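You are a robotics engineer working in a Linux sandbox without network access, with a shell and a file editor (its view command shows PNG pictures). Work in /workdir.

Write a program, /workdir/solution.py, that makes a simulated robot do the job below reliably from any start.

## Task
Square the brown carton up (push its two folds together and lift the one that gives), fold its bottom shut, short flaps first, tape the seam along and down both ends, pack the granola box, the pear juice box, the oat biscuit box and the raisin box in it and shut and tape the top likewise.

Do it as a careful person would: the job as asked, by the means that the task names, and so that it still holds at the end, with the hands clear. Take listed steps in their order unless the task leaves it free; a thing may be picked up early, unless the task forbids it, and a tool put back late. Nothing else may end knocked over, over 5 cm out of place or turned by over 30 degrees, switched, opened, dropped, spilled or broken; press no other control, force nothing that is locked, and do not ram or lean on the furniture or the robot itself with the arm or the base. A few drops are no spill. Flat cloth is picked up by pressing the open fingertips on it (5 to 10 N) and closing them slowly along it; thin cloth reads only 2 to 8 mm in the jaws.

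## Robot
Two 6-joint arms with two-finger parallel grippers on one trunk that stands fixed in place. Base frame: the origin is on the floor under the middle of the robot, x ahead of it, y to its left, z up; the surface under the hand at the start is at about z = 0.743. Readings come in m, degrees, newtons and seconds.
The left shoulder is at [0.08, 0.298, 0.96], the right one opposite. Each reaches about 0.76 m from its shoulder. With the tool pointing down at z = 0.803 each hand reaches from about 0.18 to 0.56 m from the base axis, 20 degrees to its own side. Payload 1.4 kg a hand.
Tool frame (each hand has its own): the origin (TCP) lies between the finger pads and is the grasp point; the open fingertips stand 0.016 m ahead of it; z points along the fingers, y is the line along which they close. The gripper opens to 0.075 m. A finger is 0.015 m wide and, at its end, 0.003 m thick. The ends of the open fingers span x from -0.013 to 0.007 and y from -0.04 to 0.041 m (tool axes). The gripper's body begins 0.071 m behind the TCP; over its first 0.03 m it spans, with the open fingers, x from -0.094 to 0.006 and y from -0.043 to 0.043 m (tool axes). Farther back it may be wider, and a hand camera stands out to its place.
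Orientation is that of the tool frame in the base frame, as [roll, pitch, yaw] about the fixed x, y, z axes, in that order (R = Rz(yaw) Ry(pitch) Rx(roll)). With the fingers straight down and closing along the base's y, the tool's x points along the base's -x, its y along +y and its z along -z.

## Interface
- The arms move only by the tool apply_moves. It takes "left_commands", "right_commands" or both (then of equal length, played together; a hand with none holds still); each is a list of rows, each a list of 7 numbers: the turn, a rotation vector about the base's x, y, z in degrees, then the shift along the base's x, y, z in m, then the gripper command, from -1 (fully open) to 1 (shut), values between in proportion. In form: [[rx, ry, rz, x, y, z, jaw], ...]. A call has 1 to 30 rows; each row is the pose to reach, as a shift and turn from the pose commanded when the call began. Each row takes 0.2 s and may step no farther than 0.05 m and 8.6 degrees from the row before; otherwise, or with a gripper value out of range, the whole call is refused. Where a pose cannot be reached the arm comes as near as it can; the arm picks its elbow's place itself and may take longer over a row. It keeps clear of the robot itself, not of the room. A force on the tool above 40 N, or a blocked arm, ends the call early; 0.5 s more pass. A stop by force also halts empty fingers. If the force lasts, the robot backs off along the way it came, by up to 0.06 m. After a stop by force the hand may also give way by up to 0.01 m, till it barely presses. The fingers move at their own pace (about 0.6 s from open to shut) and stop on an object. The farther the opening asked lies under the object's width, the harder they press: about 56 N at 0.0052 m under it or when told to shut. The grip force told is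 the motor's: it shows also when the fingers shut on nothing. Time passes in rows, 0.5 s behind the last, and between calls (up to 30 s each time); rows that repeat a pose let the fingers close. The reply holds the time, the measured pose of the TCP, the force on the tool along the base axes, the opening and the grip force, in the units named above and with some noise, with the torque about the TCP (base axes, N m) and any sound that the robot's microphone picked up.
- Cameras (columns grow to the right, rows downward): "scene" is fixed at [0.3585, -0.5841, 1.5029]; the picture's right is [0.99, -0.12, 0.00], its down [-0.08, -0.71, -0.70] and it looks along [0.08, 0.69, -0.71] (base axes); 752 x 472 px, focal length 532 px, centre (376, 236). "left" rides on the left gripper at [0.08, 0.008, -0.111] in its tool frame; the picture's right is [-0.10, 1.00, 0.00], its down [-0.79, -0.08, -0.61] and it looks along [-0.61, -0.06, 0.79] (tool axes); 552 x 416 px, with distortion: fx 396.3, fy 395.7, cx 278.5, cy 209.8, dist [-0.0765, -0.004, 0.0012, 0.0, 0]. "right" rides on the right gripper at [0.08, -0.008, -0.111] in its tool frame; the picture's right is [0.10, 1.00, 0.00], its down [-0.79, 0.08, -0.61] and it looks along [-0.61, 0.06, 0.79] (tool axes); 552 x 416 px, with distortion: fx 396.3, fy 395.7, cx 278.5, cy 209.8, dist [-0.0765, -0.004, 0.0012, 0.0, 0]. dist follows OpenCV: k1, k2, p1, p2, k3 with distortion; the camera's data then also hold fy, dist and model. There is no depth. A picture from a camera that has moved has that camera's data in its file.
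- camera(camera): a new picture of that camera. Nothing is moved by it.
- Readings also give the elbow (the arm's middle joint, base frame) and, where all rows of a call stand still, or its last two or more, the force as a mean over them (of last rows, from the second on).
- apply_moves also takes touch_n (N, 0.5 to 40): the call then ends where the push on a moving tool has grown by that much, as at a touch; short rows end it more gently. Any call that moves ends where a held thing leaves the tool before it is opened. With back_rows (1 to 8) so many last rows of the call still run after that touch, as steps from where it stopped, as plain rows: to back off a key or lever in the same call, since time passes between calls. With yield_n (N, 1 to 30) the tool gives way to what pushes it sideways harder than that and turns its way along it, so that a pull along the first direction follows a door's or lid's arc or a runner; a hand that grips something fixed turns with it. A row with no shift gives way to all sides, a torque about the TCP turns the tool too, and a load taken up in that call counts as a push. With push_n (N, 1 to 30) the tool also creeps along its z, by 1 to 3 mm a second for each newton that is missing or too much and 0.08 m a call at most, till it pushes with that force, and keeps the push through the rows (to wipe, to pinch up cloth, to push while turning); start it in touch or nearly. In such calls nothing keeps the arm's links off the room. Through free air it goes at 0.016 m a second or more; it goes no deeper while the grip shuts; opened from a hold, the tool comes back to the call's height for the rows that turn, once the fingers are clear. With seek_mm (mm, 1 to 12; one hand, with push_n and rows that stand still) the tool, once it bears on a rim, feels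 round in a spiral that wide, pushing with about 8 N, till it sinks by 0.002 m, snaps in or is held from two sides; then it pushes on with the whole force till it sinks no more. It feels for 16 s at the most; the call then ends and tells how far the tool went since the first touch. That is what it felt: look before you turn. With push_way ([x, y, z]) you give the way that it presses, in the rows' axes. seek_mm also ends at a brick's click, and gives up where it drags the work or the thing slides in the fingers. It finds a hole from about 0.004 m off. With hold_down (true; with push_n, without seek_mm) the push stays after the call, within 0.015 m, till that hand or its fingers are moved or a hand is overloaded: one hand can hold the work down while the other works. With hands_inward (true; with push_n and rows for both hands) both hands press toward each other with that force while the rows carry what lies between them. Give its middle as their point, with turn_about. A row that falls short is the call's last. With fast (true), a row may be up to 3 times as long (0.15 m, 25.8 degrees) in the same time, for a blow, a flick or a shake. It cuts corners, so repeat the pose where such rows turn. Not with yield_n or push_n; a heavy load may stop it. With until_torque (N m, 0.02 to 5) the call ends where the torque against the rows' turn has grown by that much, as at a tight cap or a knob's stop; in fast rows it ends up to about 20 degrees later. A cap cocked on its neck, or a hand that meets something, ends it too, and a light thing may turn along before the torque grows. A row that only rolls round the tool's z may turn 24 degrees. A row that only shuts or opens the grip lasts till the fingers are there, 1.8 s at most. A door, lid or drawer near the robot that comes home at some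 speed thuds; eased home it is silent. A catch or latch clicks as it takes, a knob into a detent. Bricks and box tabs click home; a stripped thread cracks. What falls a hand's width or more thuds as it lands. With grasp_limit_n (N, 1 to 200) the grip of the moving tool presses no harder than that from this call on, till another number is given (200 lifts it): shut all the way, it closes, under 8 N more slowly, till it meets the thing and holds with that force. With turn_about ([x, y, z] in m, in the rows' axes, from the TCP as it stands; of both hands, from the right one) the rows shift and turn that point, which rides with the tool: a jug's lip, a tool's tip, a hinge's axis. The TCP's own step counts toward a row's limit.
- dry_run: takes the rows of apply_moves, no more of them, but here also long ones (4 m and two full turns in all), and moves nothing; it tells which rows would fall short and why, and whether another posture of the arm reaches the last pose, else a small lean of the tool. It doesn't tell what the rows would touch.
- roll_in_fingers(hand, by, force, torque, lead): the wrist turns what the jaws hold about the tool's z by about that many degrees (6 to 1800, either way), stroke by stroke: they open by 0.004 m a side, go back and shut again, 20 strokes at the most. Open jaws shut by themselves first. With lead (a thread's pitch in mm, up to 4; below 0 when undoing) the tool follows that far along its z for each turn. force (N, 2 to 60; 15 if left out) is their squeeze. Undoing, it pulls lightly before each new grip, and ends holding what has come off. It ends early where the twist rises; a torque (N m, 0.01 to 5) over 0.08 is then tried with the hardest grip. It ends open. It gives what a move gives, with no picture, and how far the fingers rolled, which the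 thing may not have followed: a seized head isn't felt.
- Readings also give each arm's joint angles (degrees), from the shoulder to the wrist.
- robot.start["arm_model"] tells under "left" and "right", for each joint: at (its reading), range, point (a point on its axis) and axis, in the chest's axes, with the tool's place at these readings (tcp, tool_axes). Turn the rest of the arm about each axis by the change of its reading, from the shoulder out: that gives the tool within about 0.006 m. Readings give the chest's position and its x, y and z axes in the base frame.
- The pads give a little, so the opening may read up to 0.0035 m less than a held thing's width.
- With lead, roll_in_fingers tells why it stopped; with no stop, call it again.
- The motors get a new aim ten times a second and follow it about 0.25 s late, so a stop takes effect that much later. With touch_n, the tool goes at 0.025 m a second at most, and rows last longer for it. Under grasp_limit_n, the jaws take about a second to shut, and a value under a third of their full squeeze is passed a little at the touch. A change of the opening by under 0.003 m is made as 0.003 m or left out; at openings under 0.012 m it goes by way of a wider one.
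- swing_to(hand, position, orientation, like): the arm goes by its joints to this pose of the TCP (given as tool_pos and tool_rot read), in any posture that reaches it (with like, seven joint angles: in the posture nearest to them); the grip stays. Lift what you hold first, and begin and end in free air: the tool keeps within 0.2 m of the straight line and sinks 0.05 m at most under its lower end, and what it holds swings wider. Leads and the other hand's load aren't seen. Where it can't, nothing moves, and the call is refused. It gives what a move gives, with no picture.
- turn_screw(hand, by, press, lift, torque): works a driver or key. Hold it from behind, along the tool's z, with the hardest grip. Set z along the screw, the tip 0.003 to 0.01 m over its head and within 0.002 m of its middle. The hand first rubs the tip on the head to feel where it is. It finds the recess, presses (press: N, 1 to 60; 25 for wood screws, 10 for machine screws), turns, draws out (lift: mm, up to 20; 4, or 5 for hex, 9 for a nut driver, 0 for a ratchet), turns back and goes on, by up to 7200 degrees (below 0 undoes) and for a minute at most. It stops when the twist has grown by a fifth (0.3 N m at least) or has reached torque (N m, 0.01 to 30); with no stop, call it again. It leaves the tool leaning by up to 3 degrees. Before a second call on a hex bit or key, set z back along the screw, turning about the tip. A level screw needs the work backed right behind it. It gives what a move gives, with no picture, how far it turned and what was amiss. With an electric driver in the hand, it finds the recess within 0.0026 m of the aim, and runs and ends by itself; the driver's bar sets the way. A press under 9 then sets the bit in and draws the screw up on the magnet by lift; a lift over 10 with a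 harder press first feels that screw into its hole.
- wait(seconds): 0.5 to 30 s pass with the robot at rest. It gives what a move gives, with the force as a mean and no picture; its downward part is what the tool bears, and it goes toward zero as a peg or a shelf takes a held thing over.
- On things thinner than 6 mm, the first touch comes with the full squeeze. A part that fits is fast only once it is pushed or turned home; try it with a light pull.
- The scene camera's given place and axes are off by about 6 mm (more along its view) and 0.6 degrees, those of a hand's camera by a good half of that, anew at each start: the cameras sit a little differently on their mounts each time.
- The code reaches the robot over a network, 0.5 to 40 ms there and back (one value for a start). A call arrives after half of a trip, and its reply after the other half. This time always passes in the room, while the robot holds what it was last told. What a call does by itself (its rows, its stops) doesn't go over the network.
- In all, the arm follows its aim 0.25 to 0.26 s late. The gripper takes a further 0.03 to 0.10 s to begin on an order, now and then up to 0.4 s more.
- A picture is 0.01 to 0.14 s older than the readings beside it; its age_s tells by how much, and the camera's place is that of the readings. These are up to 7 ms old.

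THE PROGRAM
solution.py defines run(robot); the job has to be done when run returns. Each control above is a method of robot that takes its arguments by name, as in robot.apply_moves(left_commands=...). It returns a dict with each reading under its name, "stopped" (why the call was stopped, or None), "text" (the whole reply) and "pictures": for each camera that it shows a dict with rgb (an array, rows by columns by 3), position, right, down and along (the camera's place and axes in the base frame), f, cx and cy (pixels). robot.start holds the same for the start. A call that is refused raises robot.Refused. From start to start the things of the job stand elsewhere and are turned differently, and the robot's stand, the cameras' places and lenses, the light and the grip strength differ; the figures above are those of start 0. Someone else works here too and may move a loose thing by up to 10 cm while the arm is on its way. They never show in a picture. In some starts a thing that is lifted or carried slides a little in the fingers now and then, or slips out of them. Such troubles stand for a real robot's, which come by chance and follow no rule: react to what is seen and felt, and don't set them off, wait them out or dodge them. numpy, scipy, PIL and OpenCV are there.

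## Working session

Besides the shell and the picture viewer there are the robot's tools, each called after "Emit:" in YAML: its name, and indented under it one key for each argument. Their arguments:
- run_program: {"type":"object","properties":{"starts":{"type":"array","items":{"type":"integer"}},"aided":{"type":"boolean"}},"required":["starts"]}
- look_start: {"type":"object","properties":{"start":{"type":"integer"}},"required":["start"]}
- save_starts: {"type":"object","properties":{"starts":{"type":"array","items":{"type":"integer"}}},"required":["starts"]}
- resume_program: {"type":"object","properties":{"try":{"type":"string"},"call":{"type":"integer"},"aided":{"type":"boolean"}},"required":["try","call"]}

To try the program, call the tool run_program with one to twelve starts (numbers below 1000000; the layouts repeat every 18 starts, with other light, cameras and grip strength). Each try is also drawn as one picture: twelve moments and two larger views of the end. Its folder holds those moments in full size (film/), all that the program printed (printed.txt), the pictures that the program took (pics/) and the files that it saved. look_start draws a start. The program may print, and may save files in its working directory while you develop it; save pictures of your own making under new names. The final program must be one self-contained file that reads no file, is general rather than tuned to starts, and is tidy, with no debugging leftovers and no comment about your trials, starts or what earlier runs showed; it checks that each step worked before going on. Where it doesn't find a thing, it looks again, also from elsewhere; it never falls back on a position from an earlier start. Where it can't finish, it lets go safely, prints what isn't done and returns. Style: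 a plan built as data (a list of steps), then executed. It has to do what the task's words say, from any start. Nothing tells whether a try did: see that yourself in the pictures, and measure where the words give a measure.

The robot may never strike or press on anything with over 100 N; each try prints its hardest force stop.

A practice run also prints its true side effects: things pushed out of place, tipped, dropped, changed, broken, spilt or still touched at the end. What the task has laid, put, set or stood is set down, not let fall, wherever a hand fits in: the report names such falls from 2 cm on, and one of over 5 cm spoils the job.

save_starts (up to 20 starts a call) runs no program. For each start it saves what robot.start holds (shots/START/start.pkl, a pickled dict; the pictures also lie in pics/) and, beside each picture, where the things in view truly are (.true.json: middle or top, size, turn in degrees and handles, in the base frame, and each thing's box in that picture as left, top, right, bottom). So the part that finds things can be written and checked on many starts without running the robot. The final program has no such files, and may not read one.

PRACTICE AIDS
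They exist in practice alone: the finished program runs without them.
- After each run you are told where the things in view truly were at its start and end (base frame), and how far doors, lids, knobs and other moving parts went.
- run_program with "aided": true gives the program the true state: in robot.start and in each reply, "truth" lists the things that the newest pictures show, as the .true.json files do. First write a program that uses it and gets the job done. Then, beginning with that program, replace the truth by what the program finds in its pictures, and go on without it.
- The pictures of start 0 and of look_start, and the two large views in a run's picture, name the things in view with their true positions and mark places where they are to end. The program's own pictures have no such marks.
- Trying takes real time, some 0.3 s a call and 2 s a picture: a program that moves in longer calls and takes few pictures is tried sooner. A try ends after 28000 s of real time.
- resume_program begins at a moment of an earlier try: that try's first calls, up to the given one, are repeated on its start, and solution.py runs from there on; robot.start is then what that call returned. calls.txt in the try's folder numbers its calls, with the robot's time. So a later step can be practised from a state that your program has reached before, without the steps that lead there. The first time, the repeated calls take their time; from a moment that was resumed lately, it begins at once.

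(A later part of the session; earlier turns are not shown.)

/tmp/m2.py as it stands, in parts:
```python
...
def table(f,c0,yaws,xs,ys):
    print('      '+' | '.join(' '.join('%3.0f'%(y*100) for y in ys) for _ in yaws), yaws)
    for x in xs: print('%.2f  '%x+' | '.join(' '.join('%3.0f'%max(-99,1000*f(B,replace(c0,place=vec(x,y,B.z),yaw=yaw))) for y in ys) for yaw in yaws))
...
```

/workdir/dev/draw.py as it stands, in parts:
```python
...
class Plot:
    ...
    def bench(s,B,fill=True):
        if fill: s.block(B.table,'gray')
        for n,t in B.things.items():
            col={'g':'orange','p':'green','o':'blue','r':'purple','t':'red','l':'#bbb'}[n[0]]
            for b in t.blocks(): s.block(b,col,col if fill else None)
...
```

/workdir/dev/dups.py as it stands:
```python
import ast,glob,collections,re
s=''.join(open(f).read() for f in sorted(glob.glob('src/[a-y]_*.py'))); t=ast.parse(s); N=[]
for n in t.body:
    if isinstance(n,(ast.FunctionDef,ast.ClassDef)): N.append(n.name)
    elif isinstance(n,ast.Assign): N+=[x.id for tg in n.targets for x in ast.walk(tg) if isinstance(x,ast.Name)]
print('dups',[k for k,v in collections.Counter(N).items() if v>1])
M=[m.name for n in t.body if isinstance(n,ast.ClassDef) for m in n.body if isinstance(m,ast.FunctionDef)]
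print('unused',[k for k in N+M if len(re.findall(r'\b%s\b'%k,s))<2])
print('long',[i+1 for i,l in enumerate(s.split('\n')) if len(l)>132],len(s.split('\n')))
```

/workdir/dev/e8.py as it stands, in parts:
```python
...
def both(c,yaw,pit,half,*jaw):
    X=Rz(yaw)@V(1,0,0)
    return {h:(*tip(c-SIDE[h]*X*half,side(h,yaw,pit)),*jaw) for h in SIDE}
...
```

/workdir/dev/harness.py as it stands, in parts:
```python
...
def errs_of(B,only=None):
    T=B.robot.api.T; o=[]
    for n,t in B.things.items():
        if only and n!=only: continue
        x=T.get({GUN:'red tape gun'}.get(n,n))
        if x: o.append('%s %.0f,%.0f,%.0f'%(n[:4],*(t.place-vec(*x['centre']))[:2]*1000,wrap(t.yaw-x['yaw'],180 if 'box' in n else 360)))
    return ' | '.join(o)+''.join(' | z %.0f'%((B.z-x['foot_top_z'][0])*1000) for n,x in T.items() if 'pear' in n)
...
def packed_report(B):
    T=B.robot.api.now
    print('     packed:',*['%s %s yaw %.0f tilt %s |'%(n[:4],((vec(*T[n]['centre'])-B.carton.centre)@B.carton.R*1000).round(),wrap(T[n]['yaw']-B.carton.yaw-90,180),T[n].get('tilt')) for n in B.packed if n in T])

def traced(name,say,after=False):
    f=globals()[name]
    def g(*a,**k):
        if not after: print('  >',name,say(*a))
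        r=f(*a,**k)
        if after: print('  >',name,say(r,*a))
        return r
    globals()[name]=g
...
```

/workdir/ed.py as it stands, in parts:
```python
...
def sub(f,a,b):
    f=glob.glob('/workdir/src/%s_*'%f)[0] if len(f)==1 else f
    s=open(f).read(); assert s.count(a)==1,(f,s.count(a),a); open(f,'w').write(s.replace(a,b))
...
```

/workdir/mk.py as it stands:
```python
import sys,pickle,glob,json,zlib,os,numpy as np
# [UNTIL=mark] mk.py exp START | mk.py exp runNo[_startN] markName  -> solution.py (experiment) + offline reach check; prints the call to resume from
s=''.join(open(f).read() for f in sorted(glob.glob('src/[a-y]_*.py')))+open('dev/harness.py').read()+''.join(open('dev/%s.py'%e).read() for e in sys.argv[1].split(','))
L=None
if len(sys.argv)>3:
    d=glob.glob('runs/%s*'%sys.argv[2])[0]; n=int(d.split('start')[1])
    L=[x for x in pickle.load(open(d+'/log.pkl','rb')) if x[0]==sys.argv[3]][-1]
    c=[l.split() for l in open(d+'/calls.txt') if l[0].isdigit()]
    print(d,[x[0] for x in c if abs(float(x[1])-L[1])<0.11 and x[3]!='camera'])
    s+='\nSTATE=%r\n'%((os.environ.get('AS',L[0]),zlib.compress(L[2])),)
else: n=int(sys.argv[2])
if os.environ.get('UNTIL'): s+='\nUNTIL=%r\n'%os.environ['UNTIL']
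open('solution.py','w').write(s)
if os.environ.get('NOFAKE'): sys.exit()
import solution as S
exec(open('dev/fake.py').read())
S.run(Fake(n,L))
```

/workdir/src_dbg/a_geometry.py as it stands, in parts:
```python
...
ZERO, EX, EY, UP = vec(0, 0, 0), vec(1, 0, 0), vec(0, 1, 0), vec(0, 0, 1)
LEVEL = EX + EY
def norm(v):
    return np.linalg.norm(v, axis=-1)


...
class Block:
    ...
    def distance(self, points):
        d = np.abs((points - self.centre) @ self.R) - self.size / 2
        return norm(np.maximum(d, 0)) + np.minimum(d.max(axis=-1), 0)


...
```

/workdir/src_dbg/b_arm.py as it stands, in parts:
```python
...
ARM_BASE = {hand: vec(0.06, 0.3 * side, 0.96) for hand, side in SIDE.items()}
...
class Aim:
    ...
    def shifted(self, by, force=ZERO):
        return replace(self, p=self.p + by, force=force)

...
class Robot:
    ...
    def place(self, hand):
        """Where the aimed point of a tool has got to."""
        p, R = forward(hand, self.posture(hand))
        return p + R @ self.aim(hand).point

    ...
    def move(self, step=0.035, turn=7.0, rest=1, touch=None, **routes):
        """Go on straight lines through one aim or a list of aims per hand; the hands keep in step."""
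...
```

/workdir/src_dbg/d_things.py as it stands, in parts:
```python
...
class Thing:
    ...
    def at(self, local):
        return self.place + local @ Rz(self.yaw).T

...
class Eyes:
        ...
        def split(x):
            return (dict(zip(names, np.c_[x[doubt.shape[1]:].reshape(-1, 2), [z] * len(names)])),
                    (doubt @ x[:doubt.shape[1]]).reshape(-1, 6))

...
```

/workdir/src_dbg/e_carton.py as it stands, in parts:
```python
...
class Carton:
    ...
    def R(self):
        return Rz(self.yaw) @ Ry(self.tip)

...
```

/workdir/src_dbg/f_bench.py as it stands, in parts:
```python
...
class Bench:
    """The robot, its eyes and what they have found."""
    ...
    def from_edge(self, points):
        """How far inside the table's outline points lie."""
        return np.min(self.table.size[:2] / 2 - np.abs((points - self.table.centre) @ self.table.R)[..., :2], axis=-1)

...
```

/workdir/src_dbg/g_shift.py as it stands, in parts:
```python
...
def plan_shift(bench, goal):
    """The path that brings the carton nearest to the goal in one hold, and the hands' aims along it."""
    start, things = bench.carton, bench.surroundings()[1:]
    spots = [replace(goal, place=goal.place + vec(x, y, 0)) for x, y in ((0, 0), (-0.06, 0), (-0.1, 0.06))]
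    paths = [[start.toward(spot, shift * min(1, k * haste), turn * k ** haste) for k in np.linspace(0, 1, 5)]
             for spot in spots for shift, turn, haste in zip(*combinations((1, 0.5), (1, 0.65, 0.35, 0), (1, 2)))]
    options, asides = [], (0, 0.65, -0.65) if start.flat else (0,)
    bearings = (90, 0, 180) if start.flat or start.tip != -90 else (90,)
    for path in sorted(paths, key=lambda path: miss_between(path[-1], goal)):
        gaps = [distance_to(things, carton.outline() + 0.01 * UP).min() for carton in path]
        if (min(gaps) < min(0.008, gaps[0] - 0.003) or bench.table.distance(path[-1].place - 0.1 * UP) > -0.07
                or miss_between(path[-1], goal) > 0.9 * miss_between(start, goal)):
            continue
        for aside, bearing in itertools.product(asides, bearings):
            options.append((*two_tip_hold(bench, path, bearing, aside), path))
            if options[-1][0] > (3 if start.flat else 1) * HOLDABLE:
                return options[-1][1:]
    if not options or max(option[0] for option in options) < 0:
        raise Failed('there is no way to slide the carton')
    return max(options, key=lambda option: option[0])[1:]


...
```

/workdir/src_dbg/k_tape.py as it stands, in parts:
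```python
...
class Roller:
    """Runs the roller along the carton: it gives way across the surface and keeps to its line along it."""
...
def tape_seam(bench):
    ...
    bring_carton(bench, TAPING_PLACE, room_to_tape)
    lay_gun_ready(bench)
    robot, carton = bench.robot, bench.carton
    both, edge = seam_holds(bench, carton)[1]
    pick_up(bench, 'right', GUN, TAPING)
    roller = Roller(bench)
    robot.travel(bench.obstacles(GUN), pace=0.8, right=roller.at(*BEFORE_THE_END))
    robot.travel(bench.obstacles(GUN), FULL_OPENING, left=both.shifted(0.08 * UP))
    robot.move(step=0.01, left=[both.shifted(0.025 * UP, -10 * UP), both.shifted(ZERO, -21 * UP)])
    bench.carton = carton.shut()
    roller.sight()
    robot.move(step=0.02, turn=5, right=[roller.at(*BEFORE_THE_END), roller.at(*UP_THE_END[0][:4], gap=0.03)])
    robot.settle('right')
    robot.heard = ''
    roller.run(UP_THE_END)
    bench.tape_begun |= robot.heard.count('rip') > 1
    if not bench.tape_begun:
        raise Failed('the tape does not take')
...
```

```bash
cd /workdir; sed -n 150,397p src/b_arm.py
```

```text
        links = [motor, knuckle, *(wrist + (elbow - wrist) * k for k in (0, 0.25, 0.5, 0.75, 1)),
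                 *(elbow + (shoulder - elbow) * k for k in (0.3, 0.6))]
        on_tool = knuckle[..., None, :] + (tool[:, :3] + WRIST_TO_TCP) @ np.swapaxes(R, -1, -2)
        return (np.concatenate([on_tool, np.stack(links, axis=-2)], axis=-2),
                np.r_[tool[:, 3], 0.04, 0.04, 0.045, 0.04, 0.04, 0.052, 0.07, 0.045, 0.045], np.r_[tool[:, 4], np.zeros(9)])

    def joints(self, aim):
        """Joint angles for an aim, and how many degrees they stay inside their range."""
        q, stretch = inverse(self.hand, aim.tcp, aim.R)
        read = q - misreading(self.hand, q, self.offsets)
        return q, np.minimum(np.minimum(read - Q_MIN, Q_MAX - read).min(axis=-1), 600 * stretch)

    def aim_at(self, q):
        return Aim(*forward(self.hand, q), point=ZERO)

    def solve(self, aim):
        """Joint angles for an aim; at the end of the arm's reach the tool may lean a little."""
        def miss(angles):
            got = self.aim_at(angles)
            return np.r_[(got.p + got.R @ aim.point - aim.p) / 0.004, to_rotvec(got.R @ aim.R.T) / 15]

        q, slack = self.joints(aim)
        if slack < 2:
            error = misreading(self.hand, q, self.offsets) * (1, 1, 0, 1, 1, 1)
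            low, high = Q_MIN + error + vec(2, 2, 12, 2, 2, 2), Q_MAX + error - 2
            q = optimize.least_squares(miss, np.clip(q, low + 0.01, high - 0.01), bounds=(low, high), max_nfev=20).x
            if norm(miss(q)) > 1:
                raise Failed(f'the {self.hand} hand cannot reach {aim.p.round(3)}')
        return q

    def commands(self, path, joints):
        """Poses to command so that the soft, sticky joints follow a path of aims."""
        result = []
        read = joints - misreading(self.hand, np.array(joints), self.offsets)
        for aim, q, motors, ahead in zip(path, joints, read, joints[1:] + joints[-1:]):
            self.drag = np.clip(self.drag + 6 * (q - self.q), -friction(q), friction(q))
            self.aim, self.q = aim, q
            lean = lean_for(self.hand, q, aim.force, aim.point) + lean_for(self.hand, q, self.weight * UP, self.weight_at)
            lead = (ahead - q) * (0, 0, 0, 0.6, 0.6, 0.6)
            target = np.clip(motors + self.drag + self.trim + lean + lead, Q_MIN + 1, Q_MAX - 1)
            result.append(Aim(*forward(self.hand, target), point=ZERO))
        return result


class Robot:
    """Moves both arms along lines, with forces, and round obstacles."""

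    def __init__(self, api):
        self.api = api
        self.reply = api.start
        self.heard = ''
        self.random = np.random.default_rng(0)
        self.arms = {hand: Arm(hand) for hand in SIDE}
        for hand, arm in self.arms.items():
            arm.start_from(*self.reading(hand))

    def reading(self, hand):
        R = Rotation.from_euler('xyz', self.reply[hand + '_tool_rot'], degrees=True).as_matrix()
        return vec(*self.reply[hand + '_tool_pos']), R

    def posture(self, hand):
        """The joint angles that an arm has got to."""
        return really(hand, inverse(hand, *self.reading(hand))[0], self.arms[hand].offsets)

    def place(self, hand):
        """Where the aimed point of a tool has got to."""
        p, R = forward(hand, self.posture(hand))
        return p + R @ self.aim(hand).point

    def aim(self, hand):
        return self.arms[hand].aim

    def opening(self, hand):
        return self.reply[hand + '_opening']

    def picture(self, camera):
        return self.api.camera(camera=camera)['pictures'][camera]

    def play(self, paths, rest=1, **options):
        """Follow one aim a row with each hand in paths."""
        count = max(map(len, paths.values())) + rest
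        paths = {hand: path + path[-1:] * (count - len(path)) for hand, path in paths.items()}
        joints = {hand: [self.arms[hand].solve(aim) for aim in path] for hand, path in paths.items()}
        ahead = {hand: self.arms[hand].commands(paths[hand], joints[hand]) for hand in paths}
        for _ in range(count + 2):
            marks, rows = {hand: [self.arms[hand].command] + ahead[hand] for hand in paths}, {hand: [] for hand in paths}
            for i in range(max(map(len, ahead.values()))):
                parts = max(m[i].rows_to(m[i + 1], 0.048, 8.4) for m in marks.values())
                for hand, m in marks.items():
                    rows[hand] += [m[i].toward(m[i + 1], (k + 1) / parts) for k in range(parts)]
            played = self.send({hand: rows[hand][:30] for hand in paths}, options)
            ahead = {hand: rows[hand][played:] for hand in paths}
            if not any(ahead.values()):
                return
        self.halt('they do not get on')

    def send(self, rows, options):
        """One call to the robot; gives how many rows were played.

        It does no harm where a call ends because a row falls a little short or a flap slips from between the jaws.
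        """
        call = {}
        for hand, poses in rows.items():
            origin, jaw = self.arms[hand].command, 1 - 2 * self.arms[hand].opening / FULL_OPENING
            call[hand + '_commands'] = [np.r_[to_rotvec(pose.R @ origin.R.T), pose.p - origin.p, jaw].tolist() for pose in poses]
        self.reply = self.api.apply_moves(**call, **options)
        text, stopped = self.reply['text'], self.reply['stopped']
        self.heard += ''.join(line for line in text.splitlines() if 'heard' in line)
        slipped = re.search(r'row (\d+) \((\w+) hand\): the held thing left', stopped or '')
        short = re.search(r'out of reach.*?row (\d+).*?short by ([\d.]+) m', text)
        if stopped and (not slipped or self.arms[slipped[2]].weight) or short and float(short[2]) > 0.035:
            self.halt(stopped or 'a pose is out of reach')
        played = int((slipped or short)[1]) if slipped or short else max(map(len, rows.values()))
        for hand, arm in self.arms.items():
            if slipped or f'{hand} hand out of reach' in text:
                arm.command = Aim(*self.stay(hand), point=ZERO)
            elif hand in rows:
                arm.command = rows[hand][played - 1]
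        return played

    def halt(self, why):
        for hand, arm in self.arms.items():
            arm.start_from(*self.stay(hand))
        raise Failed(f'the arms have stopped: {why}')

    def stay(self, hand):
        """Make a hand's measured pose the commanded one, and give it."""
        pose = self.reading(hand)
        with contextlib.suppress(self.api.Refused):
            self.reply = self.api.swing_to(hand=hand, position=self.reply[hand + '_tool_pos'], orientation=self.reply[hand + '_tool_rot'])
        return pose

    def move(self, step=0.035, turn=7.0, rest=1, touch=None, **routes):
        """Go on straight lines through one aim or a list of aims per hand; the hands keep in step."""
        routes = {hand: [self.aim(hand)] + (r if isinstance(r, list) else [r]) for hand, r in routes.items()}
        legs = max(map(len, routes.values()))
        routes = {hand: r + r[-1:] * (legs - len(r)) for hand, r in routes.items()}
        paths = {hand: [] for hand in routes}
        for i in range(legs - 1):
            count = max(r[i].rows_to(r[i + 1], step, turn) for r in routes.values())
            for hand, r in routes.items():
                paths[hand] += [r[i].toward(r[i + 1], (k + 1) / count) for k in range(count)]
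        self.play(paths, rest, **{'touch_n': touch} if touch else {})

    def follow(self, stages, **pace):
        """Move through a list of stages, each with one aim per hand."""
        self.move(**pace, **{hand: [stage[hand] for stage in stages] for hand in stages[0]})

    def grip(self, limit=200, **openings):
        for hand, opening in openings.items():
            self.arms[hand].opening = opening
        self.play({hand: [self.aim(hand)] for hand in openings}, rest=3, grasp_limit_n=limit)

    def wait(self, seconds):
        self.reply = self.api.wait(seconds=seconds)

    def stiffen(self, *hands, gain=0.6):
        """From now on, make up for part of what the joints miss of their aim."""
        for hand in hands:
            arm, most = self.arms[hand], vec(2, 2, 2, 6, 6, 3)
            miss = arm.q - self.posture(hand)
            arm.trim = np.clip(arm.trim + gain * miss * (miss * arm.drag > 0), -most, most)
            arm.drag = np.clip(arm.drag + 4 * miss, -friction(arm.q), friction(arm.q))

    def relax(self, *hands):
        for hand in hands:
            self.arms[hand].trim = np.zeros(6)

    def settle(self, *hands):
        """Bring tools that hang in free air right to their aims."""
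        self.stiffen(*hands, gain=0.9)
        self.play({hand: [self.aim(hand)] for hand in hands})

    def apart(self, left, right):
        """The least distance between the arms, for joint angles of both."""
        (a, a_radii, _), (b, b_radii, _) = self.arms['left'].balls(left), self.arms['right'].balls(right)
        return np.min(norm(a[..., None, :] - b[..., None, :, :]) - b_radii - a_radii[:, None], axis=(-1, -2))

    def room(self, hand, q, obstacles, other=None, opening=None, touching=False):
        """An arm's least distance from the obstacles, the robot's body and the other arm at angles `other`."""
        centres, radii, leeway = self.arms[hand].balls(q, opening)
        foot = Block(ARM_BASE[hand] - 0.03 * UP, np.eye(3), vec(0.13, 0.13, 0.16))
        trunk = replace(TRUNK, centre=TRUNK.centre + 0.65 * np.maximum(truing(self.arms[hand].offsets) * EX, 0))
        gaps = [block.distance(centres) - radii + leeway * (touching and block.touchable) for block in [trunk, MAST, *obstacles]]
        gap = np.minimum(np.min(gaps, axis=(0, -1)), (foot.distance(centres) - radii)[..., :-6].min(axis=-1))
        return gap if other is None else np.minimum(gap, self.apart(**{hand: q, OTHER[hand]: other}) - 0.01)

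    def comfort(self, hand, stages, opening=None):
        """How much room and reach candidates have to spare; a stage is (aims, obstacles[, the other arm's angles])."""
        solved = [self.arms[hand].joints(stage[0]) for stage in stages]
        spare = np.atleast_1d(0.002 * np.min(np.broadcast_arrays(*[slack for _, slack in solved]), axis=0))
        for (q, _), (_, *around) in zip(solved, stages):
            fit = spare > 0
            q = np.broadcast_to(q, (len(spare), 6))[fit]
            spare[fit] = np.minimum(spare[fit], self.room(hand, q, *around, opening=opening, touching=True))
        return spare

    def route(self, hand, goal, obstacles, other, clearance=0.025):
        """Joint angles that lead to the goal with room to spare, by way of up to two corners."""
        start = self.arms[hand].q
        at_start, at_goal = self.room(hand, np.array([start, goal]), obstacles, other) - 0.003

        def clear(a, b):
            q = np.linspace(a, b, int(norm((b - a) * SWEEP) / 0.015) + 2)
            needed = np.minimum(at_start + 0.1 * norm((q - start) * SWEEP), at_goal + 0.1 * norm((q - goal) * SWEEP))
            return np.all(self.room(hand, q, obstacles, other) >= np.minimum(needed, clearance))

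        if clear(start, goal):
            return [start, goal]
        scatter = self.random.normal(0, (0.6, 0.6, 0.7, 1, 1, 1), (1200, 6)) * np.linspace(8, 70, 1200)[:, None]
        corners = np.clip(start + (goal - start) * self.random.uniform(size=(1200, 1)) + scatter,
                          Q_MIN + (50, 30, 18, 4, 4, 4), Q_MAX - (80, 20, 14, 4, 4, 4))
        from_start, from_goal = [], [goal]
        for q in corners[self.room(hand, corners, obstacles, other) > clearance]:
            if clear(start, q):
                from_start.append(q)
                for corner in from_goal[:8]:
                    if clear(q, corner):
                        return [start, q, corner, goal]
            elif clear(q, goal):
                from_goal.append(q)
                for corner in from_start[:8]:
                    if clear(corner, q):
                        return [start, corner, q, goal]
        if clearance < np.clip(min(at_start, at_goal), 0, 0.01):
            raise Failed(f'the {hand} arm finds no free way')
        return self.route(hand, goal, obstacles, other, clearance - 0.01)

    def travel(self, obstacles, opening=None, pace=1.0, **goals):
        """Go to aims through free air: both hands at once where they stay apart, else one after the other."""
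        ends, ways = {hand: arm.q for hand, arm in self.arms.items()}, {}
        solved = {hand: self.arms[hand].solve(goal) for hand, goal in goals.items()}
        for hand in sorted(goals, key=lambda hand: self.apart(**{**ends, hand: solved[hand]}) < 0.02):
            arm = self.arms[hand]
            final = arm.opening if opening is None else opening
            arm.opening, ends[hand] = max(arm.opening, final), solved[hand]
            corners = self.route(hand, ends[hand], obstacles, ends[OTHER[hand]])
            arm.opening = final
            counts = np.ceil(np.max(np.abs(np.diff(corners, axis=0)) / (5, 6, 7, 7, 7, 8), axis=1) / pace).astype(int)
            ways[hand] = np.vstack([np.linspace(a, b, n, endpoint=False) for a, b, n in zip(corners, corners[1:], counts)]
                                   + [ends[hand]])
        self.relax(*goals)
        rows = np.arange(max(map(len, ways.values())))
        at_once = len(ways) < 2 or self.apart(**{h: q[np.minimum(rows, len(q) - 1)] for h, q in ways.items()}).min() > 0.04
        paths = {hand: [self.arms[hand].aim_at(q) for q in way[1:-1]] + [goals[hand]] for hand, way in ways.items()}
        for group in [paths] if at_once else [{hand: path} for hand, path in paths.items()]:
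            self.play(group)
```

```bash
cd /workdir; python3 - <<'E'
import glob,re
for f in glob.glob('src/[a-x]_*.py'):
    L=open(f).read().split('\n')
    K=[l for l in L if not re.match(r"\s*(peek\(|print\(|folds_report\(|roller_report\()",l)]
    if len(K)!=len(L): print(f,len(L)-len(K)); open(f,'w').write('\n'.join(K))
exec(open('ed.py').read())
sub('g',"bench.table.distance(path[-1].place - 0.1 * UP) > -0.07","bench.from_edge(path[-1].place) < 0.06")
sub('k',"""    robot.move(step=0.01, left=[both.shifted(0.025 * UP, -10 * UP), both.shifted(ZERO, -21 * UP)])
""","""    press = np.interp(norm((both.p - ARM_BASE['left']) * LEVEL), (0.35, 0.5), (14, 21))      # near its base an arm adds to it
    robot.move(step=0.01, left=[both.shifted(0.025 * UP, -press / 2 * UP), both.shifted(ZERO, -press * UP)])
""")
sub('b',"""            self.reply = self.api.swing_to(hand=hand, position=self.reply[hand + '_tool_pos'], orientation=self.reply[hand + '_tool_rot'])
""","""            self.reply = self.api.swing_to(hand=hand, position=self.reply[hand + '_tool_pos'],
                                           orientation=self.reply[hand + '_tool_rot'])
""")
open('dev/harness.py','a').write('''
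_spot=Bench.spot
def _s(B,name,views):
    r=_spot(B,name,views); print('   spot',r,errs_of(B,name)); return r
Bench.spot=_s
_reaches=Roller.reaches
def _r(r,m):
    aim,f=r.at(*m),r.felt; ok=_reaches(r,m); B=r.bench
    if not B.robot.api.fake:
        mm=lambda v:(v@B.carton.R*1000).round().astype(int)
        print('   roll',m,ok,'miss',mm(B.robot.place('right')-aim.p-f),'felt',mm(r.felt),'trim',mm(r.trim),'FL',np.round(B.robot.reply['left_wrist_force']),B.robot.heard[getattr(r,'n',0):].replace('heard:','')); r.n=len(B.robot.heard)
    return ok
Roller.reaches=_r
_sight=Roller.sight
def _si(r):
    p=r.point; _sight(r); print('      sight',((r.bench.robot.aim('right').R@(r.point-p))@r.bench.carton.R*1000).round())
Roller.sight=_si
traced('tape_contrast',lambda r,*a:' '.join('%d'%round(100*x) for x in r),True)
_pack=pack_a_box
def _p(B):
    _pack(B)
    if not B.robot.api.fake: packed_report(B)
PLAN=[(w,_p if f is _pack else f) for w,f in PLAN]
''')
E
sed -n 228,246p src/d_things.py; cat dev/fake.py | head -60; cat sum.py; cat dev/all.py
```

```text
src/k_tape.py 3
src/f_bench.py 1
src/n_pack.py 4
src/i_fold.py 8
src/g_shift.py 1
src/h_square.py 4
src/d_things.py 1
        return things[0], fit

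    def locate(self, views, name, z, *guesses):
        """A box or the gun, found by its colour and fitted by its edges; None where it is not seen."""
        if name == GUN:
            guesses += gun_overlay(views, z)[1:]
        else:
            seen = [view.at_height(pixel, z + 0.02) for view in views for _, pixel, _ in patches(view, name, z + 0.02)[:2]]
            places = [p for i, p in enumerate(seen) if all(norm(p - earlier) > 0.012 for earlier in seen[:i])]
            guesses += tuple(Thing(name, p - 0.02 * UP, yaw) for p in places for yaw in range(0, 180, 30))
        if guesses:
            thing, fit = self.best_of(views, guesses, (0.008, 8))
            if fit.support > 0.57 and fit.evidence > 5:
                return thing
        return None

    def survey(self, views, z):
        """Everything on the table, and the table's outline; learns the cameras' errors on the way."""
        self.learn_white(views, z)
class Fake:
    Refused=KeyError; offsets=[[0]*6]*2
    def __init__(s,n,L=None):
        s.n=n; s.L=L; s.d=pickle.load(open(f'shots/{n if n<108 else n%18}/start.pkl','rb')); s.d['text']='time_s\nheard: rip'
        if L: s.d=dict(pickle.loads(L[2])[0]['robot']['reply'],pictures=s.d['pictures'],text='time_s\nheard: rip')
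        s.start=dict(s.d)
    def prepare(s,B):
        s.B=B
        def survey():
            th,tab,_=pickle.load(open('dev/maps.pkl','rb'))[s.n]; B.table=S.Block(**tab); B.things={k:S.Thing(k,*v) for k,v in th.items()}
            f=B.things.pop(S.FLAT); B.z=f.place[2]; B.carton=B.last_seen=S.Carton(f.place,S.wrap(f.yaw+90)); B.gun_home=B.things.get(S.GUN)
            for a,o in zip(B.robot.arms.values(),s.offsets): a.offsets=S.vec(*o); a.start_from(a.command.p,a.command.R)
            B.look()
        B.survey=survey; S.check_tape=lambda b: b.look(); S.Roller.sight=lambda r: r.bench.robot.move(right=r.at(*S.IN_SIGHT))
        B.spot=lambda *a: True; B.view=lambda *a: None
    def apply_moves(s,**k):
        for h in S.SIDE:
            if h+'_commands' in k:
                a=s.B.robot.arms[h]; p,R=S.forward(h,a.q-S.misreading(h,a.q,a.offsets)); s.d[h+'_tool_pos']=p; s.d[h+'_tool_rot']=S.Rotation.from_matrix(R).as_euler('xyz',degrees=True); p=S.forward(h,a.q)[0]
                w=[0.0217 if n==S.GUN else S.SIZE[n][1]-0.003 for n,t in s.B.things.items() if t.blocks()[0].distance(p)<0.005]
                s.d[h+'_opening']=a.opening or (s.d[h+'_opening'] if a.weight else w[0] if w else 0.0027); n=len(k[h+'_commands'])
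        s.d['time_s']=round(s.d['time_s']+0.2*n+0.5,1)
        return dict(s.d)
    def camera(s,**k): return dict(s.d)
    wait=swing_to=camera
import sys,glob,re
# sum.py [runNo] : one paragraph per start
n=sys.argv[1] if len(sys.argv)>1 else sorted(glob.glob('runs/*'))[-1][5:8]
for d in sorted(glob.glob('runs/%s*'%n),key=lambda d:int(d.split('start')[1])):
    o=[]
    try: L=open(d+'/out.txt').read().split('\n')
    except OSError: print(d,'no out.txt'); continue
    for l in L:
        if l.startswith('== mark rec'): pass
        elif l.startswith('== mark'): w=l.split(); o.append('%s@%.0f'%(w[2],float(w[3])))
        elif '!!' in l:
            if re.sub(r"heard: |snap|rip|[\[\]', ]",'',l.split(' ',6)[6]): o.append('{%s}'%l.strip()[3:150].replace('apply_moves ',''))
        elif l and not l.startswith(' ') and '| z ' not in l: o.append('<%s>'%l.split(': ',1)[-1][:110])
        elif 'no give' in l: o.append('nogive')
    print(d[5:],' '.join(o),'\n')
# python3 dev/all.py [variants] : whole plan on the Fake
import sys,os,io,contextlib,re,multiprocessing as mp
os.environ['V']='100000'; os.environ['OMP_NUM_THREADS']=os.environ['OPENBLAS_NUM_THREADS']='1'
exec(open('dev/st.py').read())
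if os.environ.get("OFF"): Fake.offsets=eval(os.environ["OFF"])
def one(n):
    f=io.StringIO()
    with contextlib.redirect_stdout(f): S.run(Fake(n))
    o=f.getvalue(); open('/tmp/fake%d.txt'%n,'w').write(o); L=o.split('\n')
    bad=[l[:110] for l in L if l and not l.startswith((' ','==','{'))]
    return '%3d %s shifts %d picks %d drags %d | %s'%(n,L[-3][8:],o.count('> plan_shift'),o.count('> pick_up'),o.count('> drag'),' ; '.join(dict.fromkeys(bad)))
with mp.Pool(2) as p:
    for r in p.imap(one,list(map(int,sys.argv[1:])) or VAR): print(r,flush=True)
```

```bash
cd /workdir; time python3 mk.py p 14; python3 dev/dups.py
```

```text
kinematics ok, cpu 23
dups []
unused []
long [1281, 1419, 1444, 1665, 2183] 2511
real	0m23.197s
user	0m23.099s
sys	0m0.280s
```

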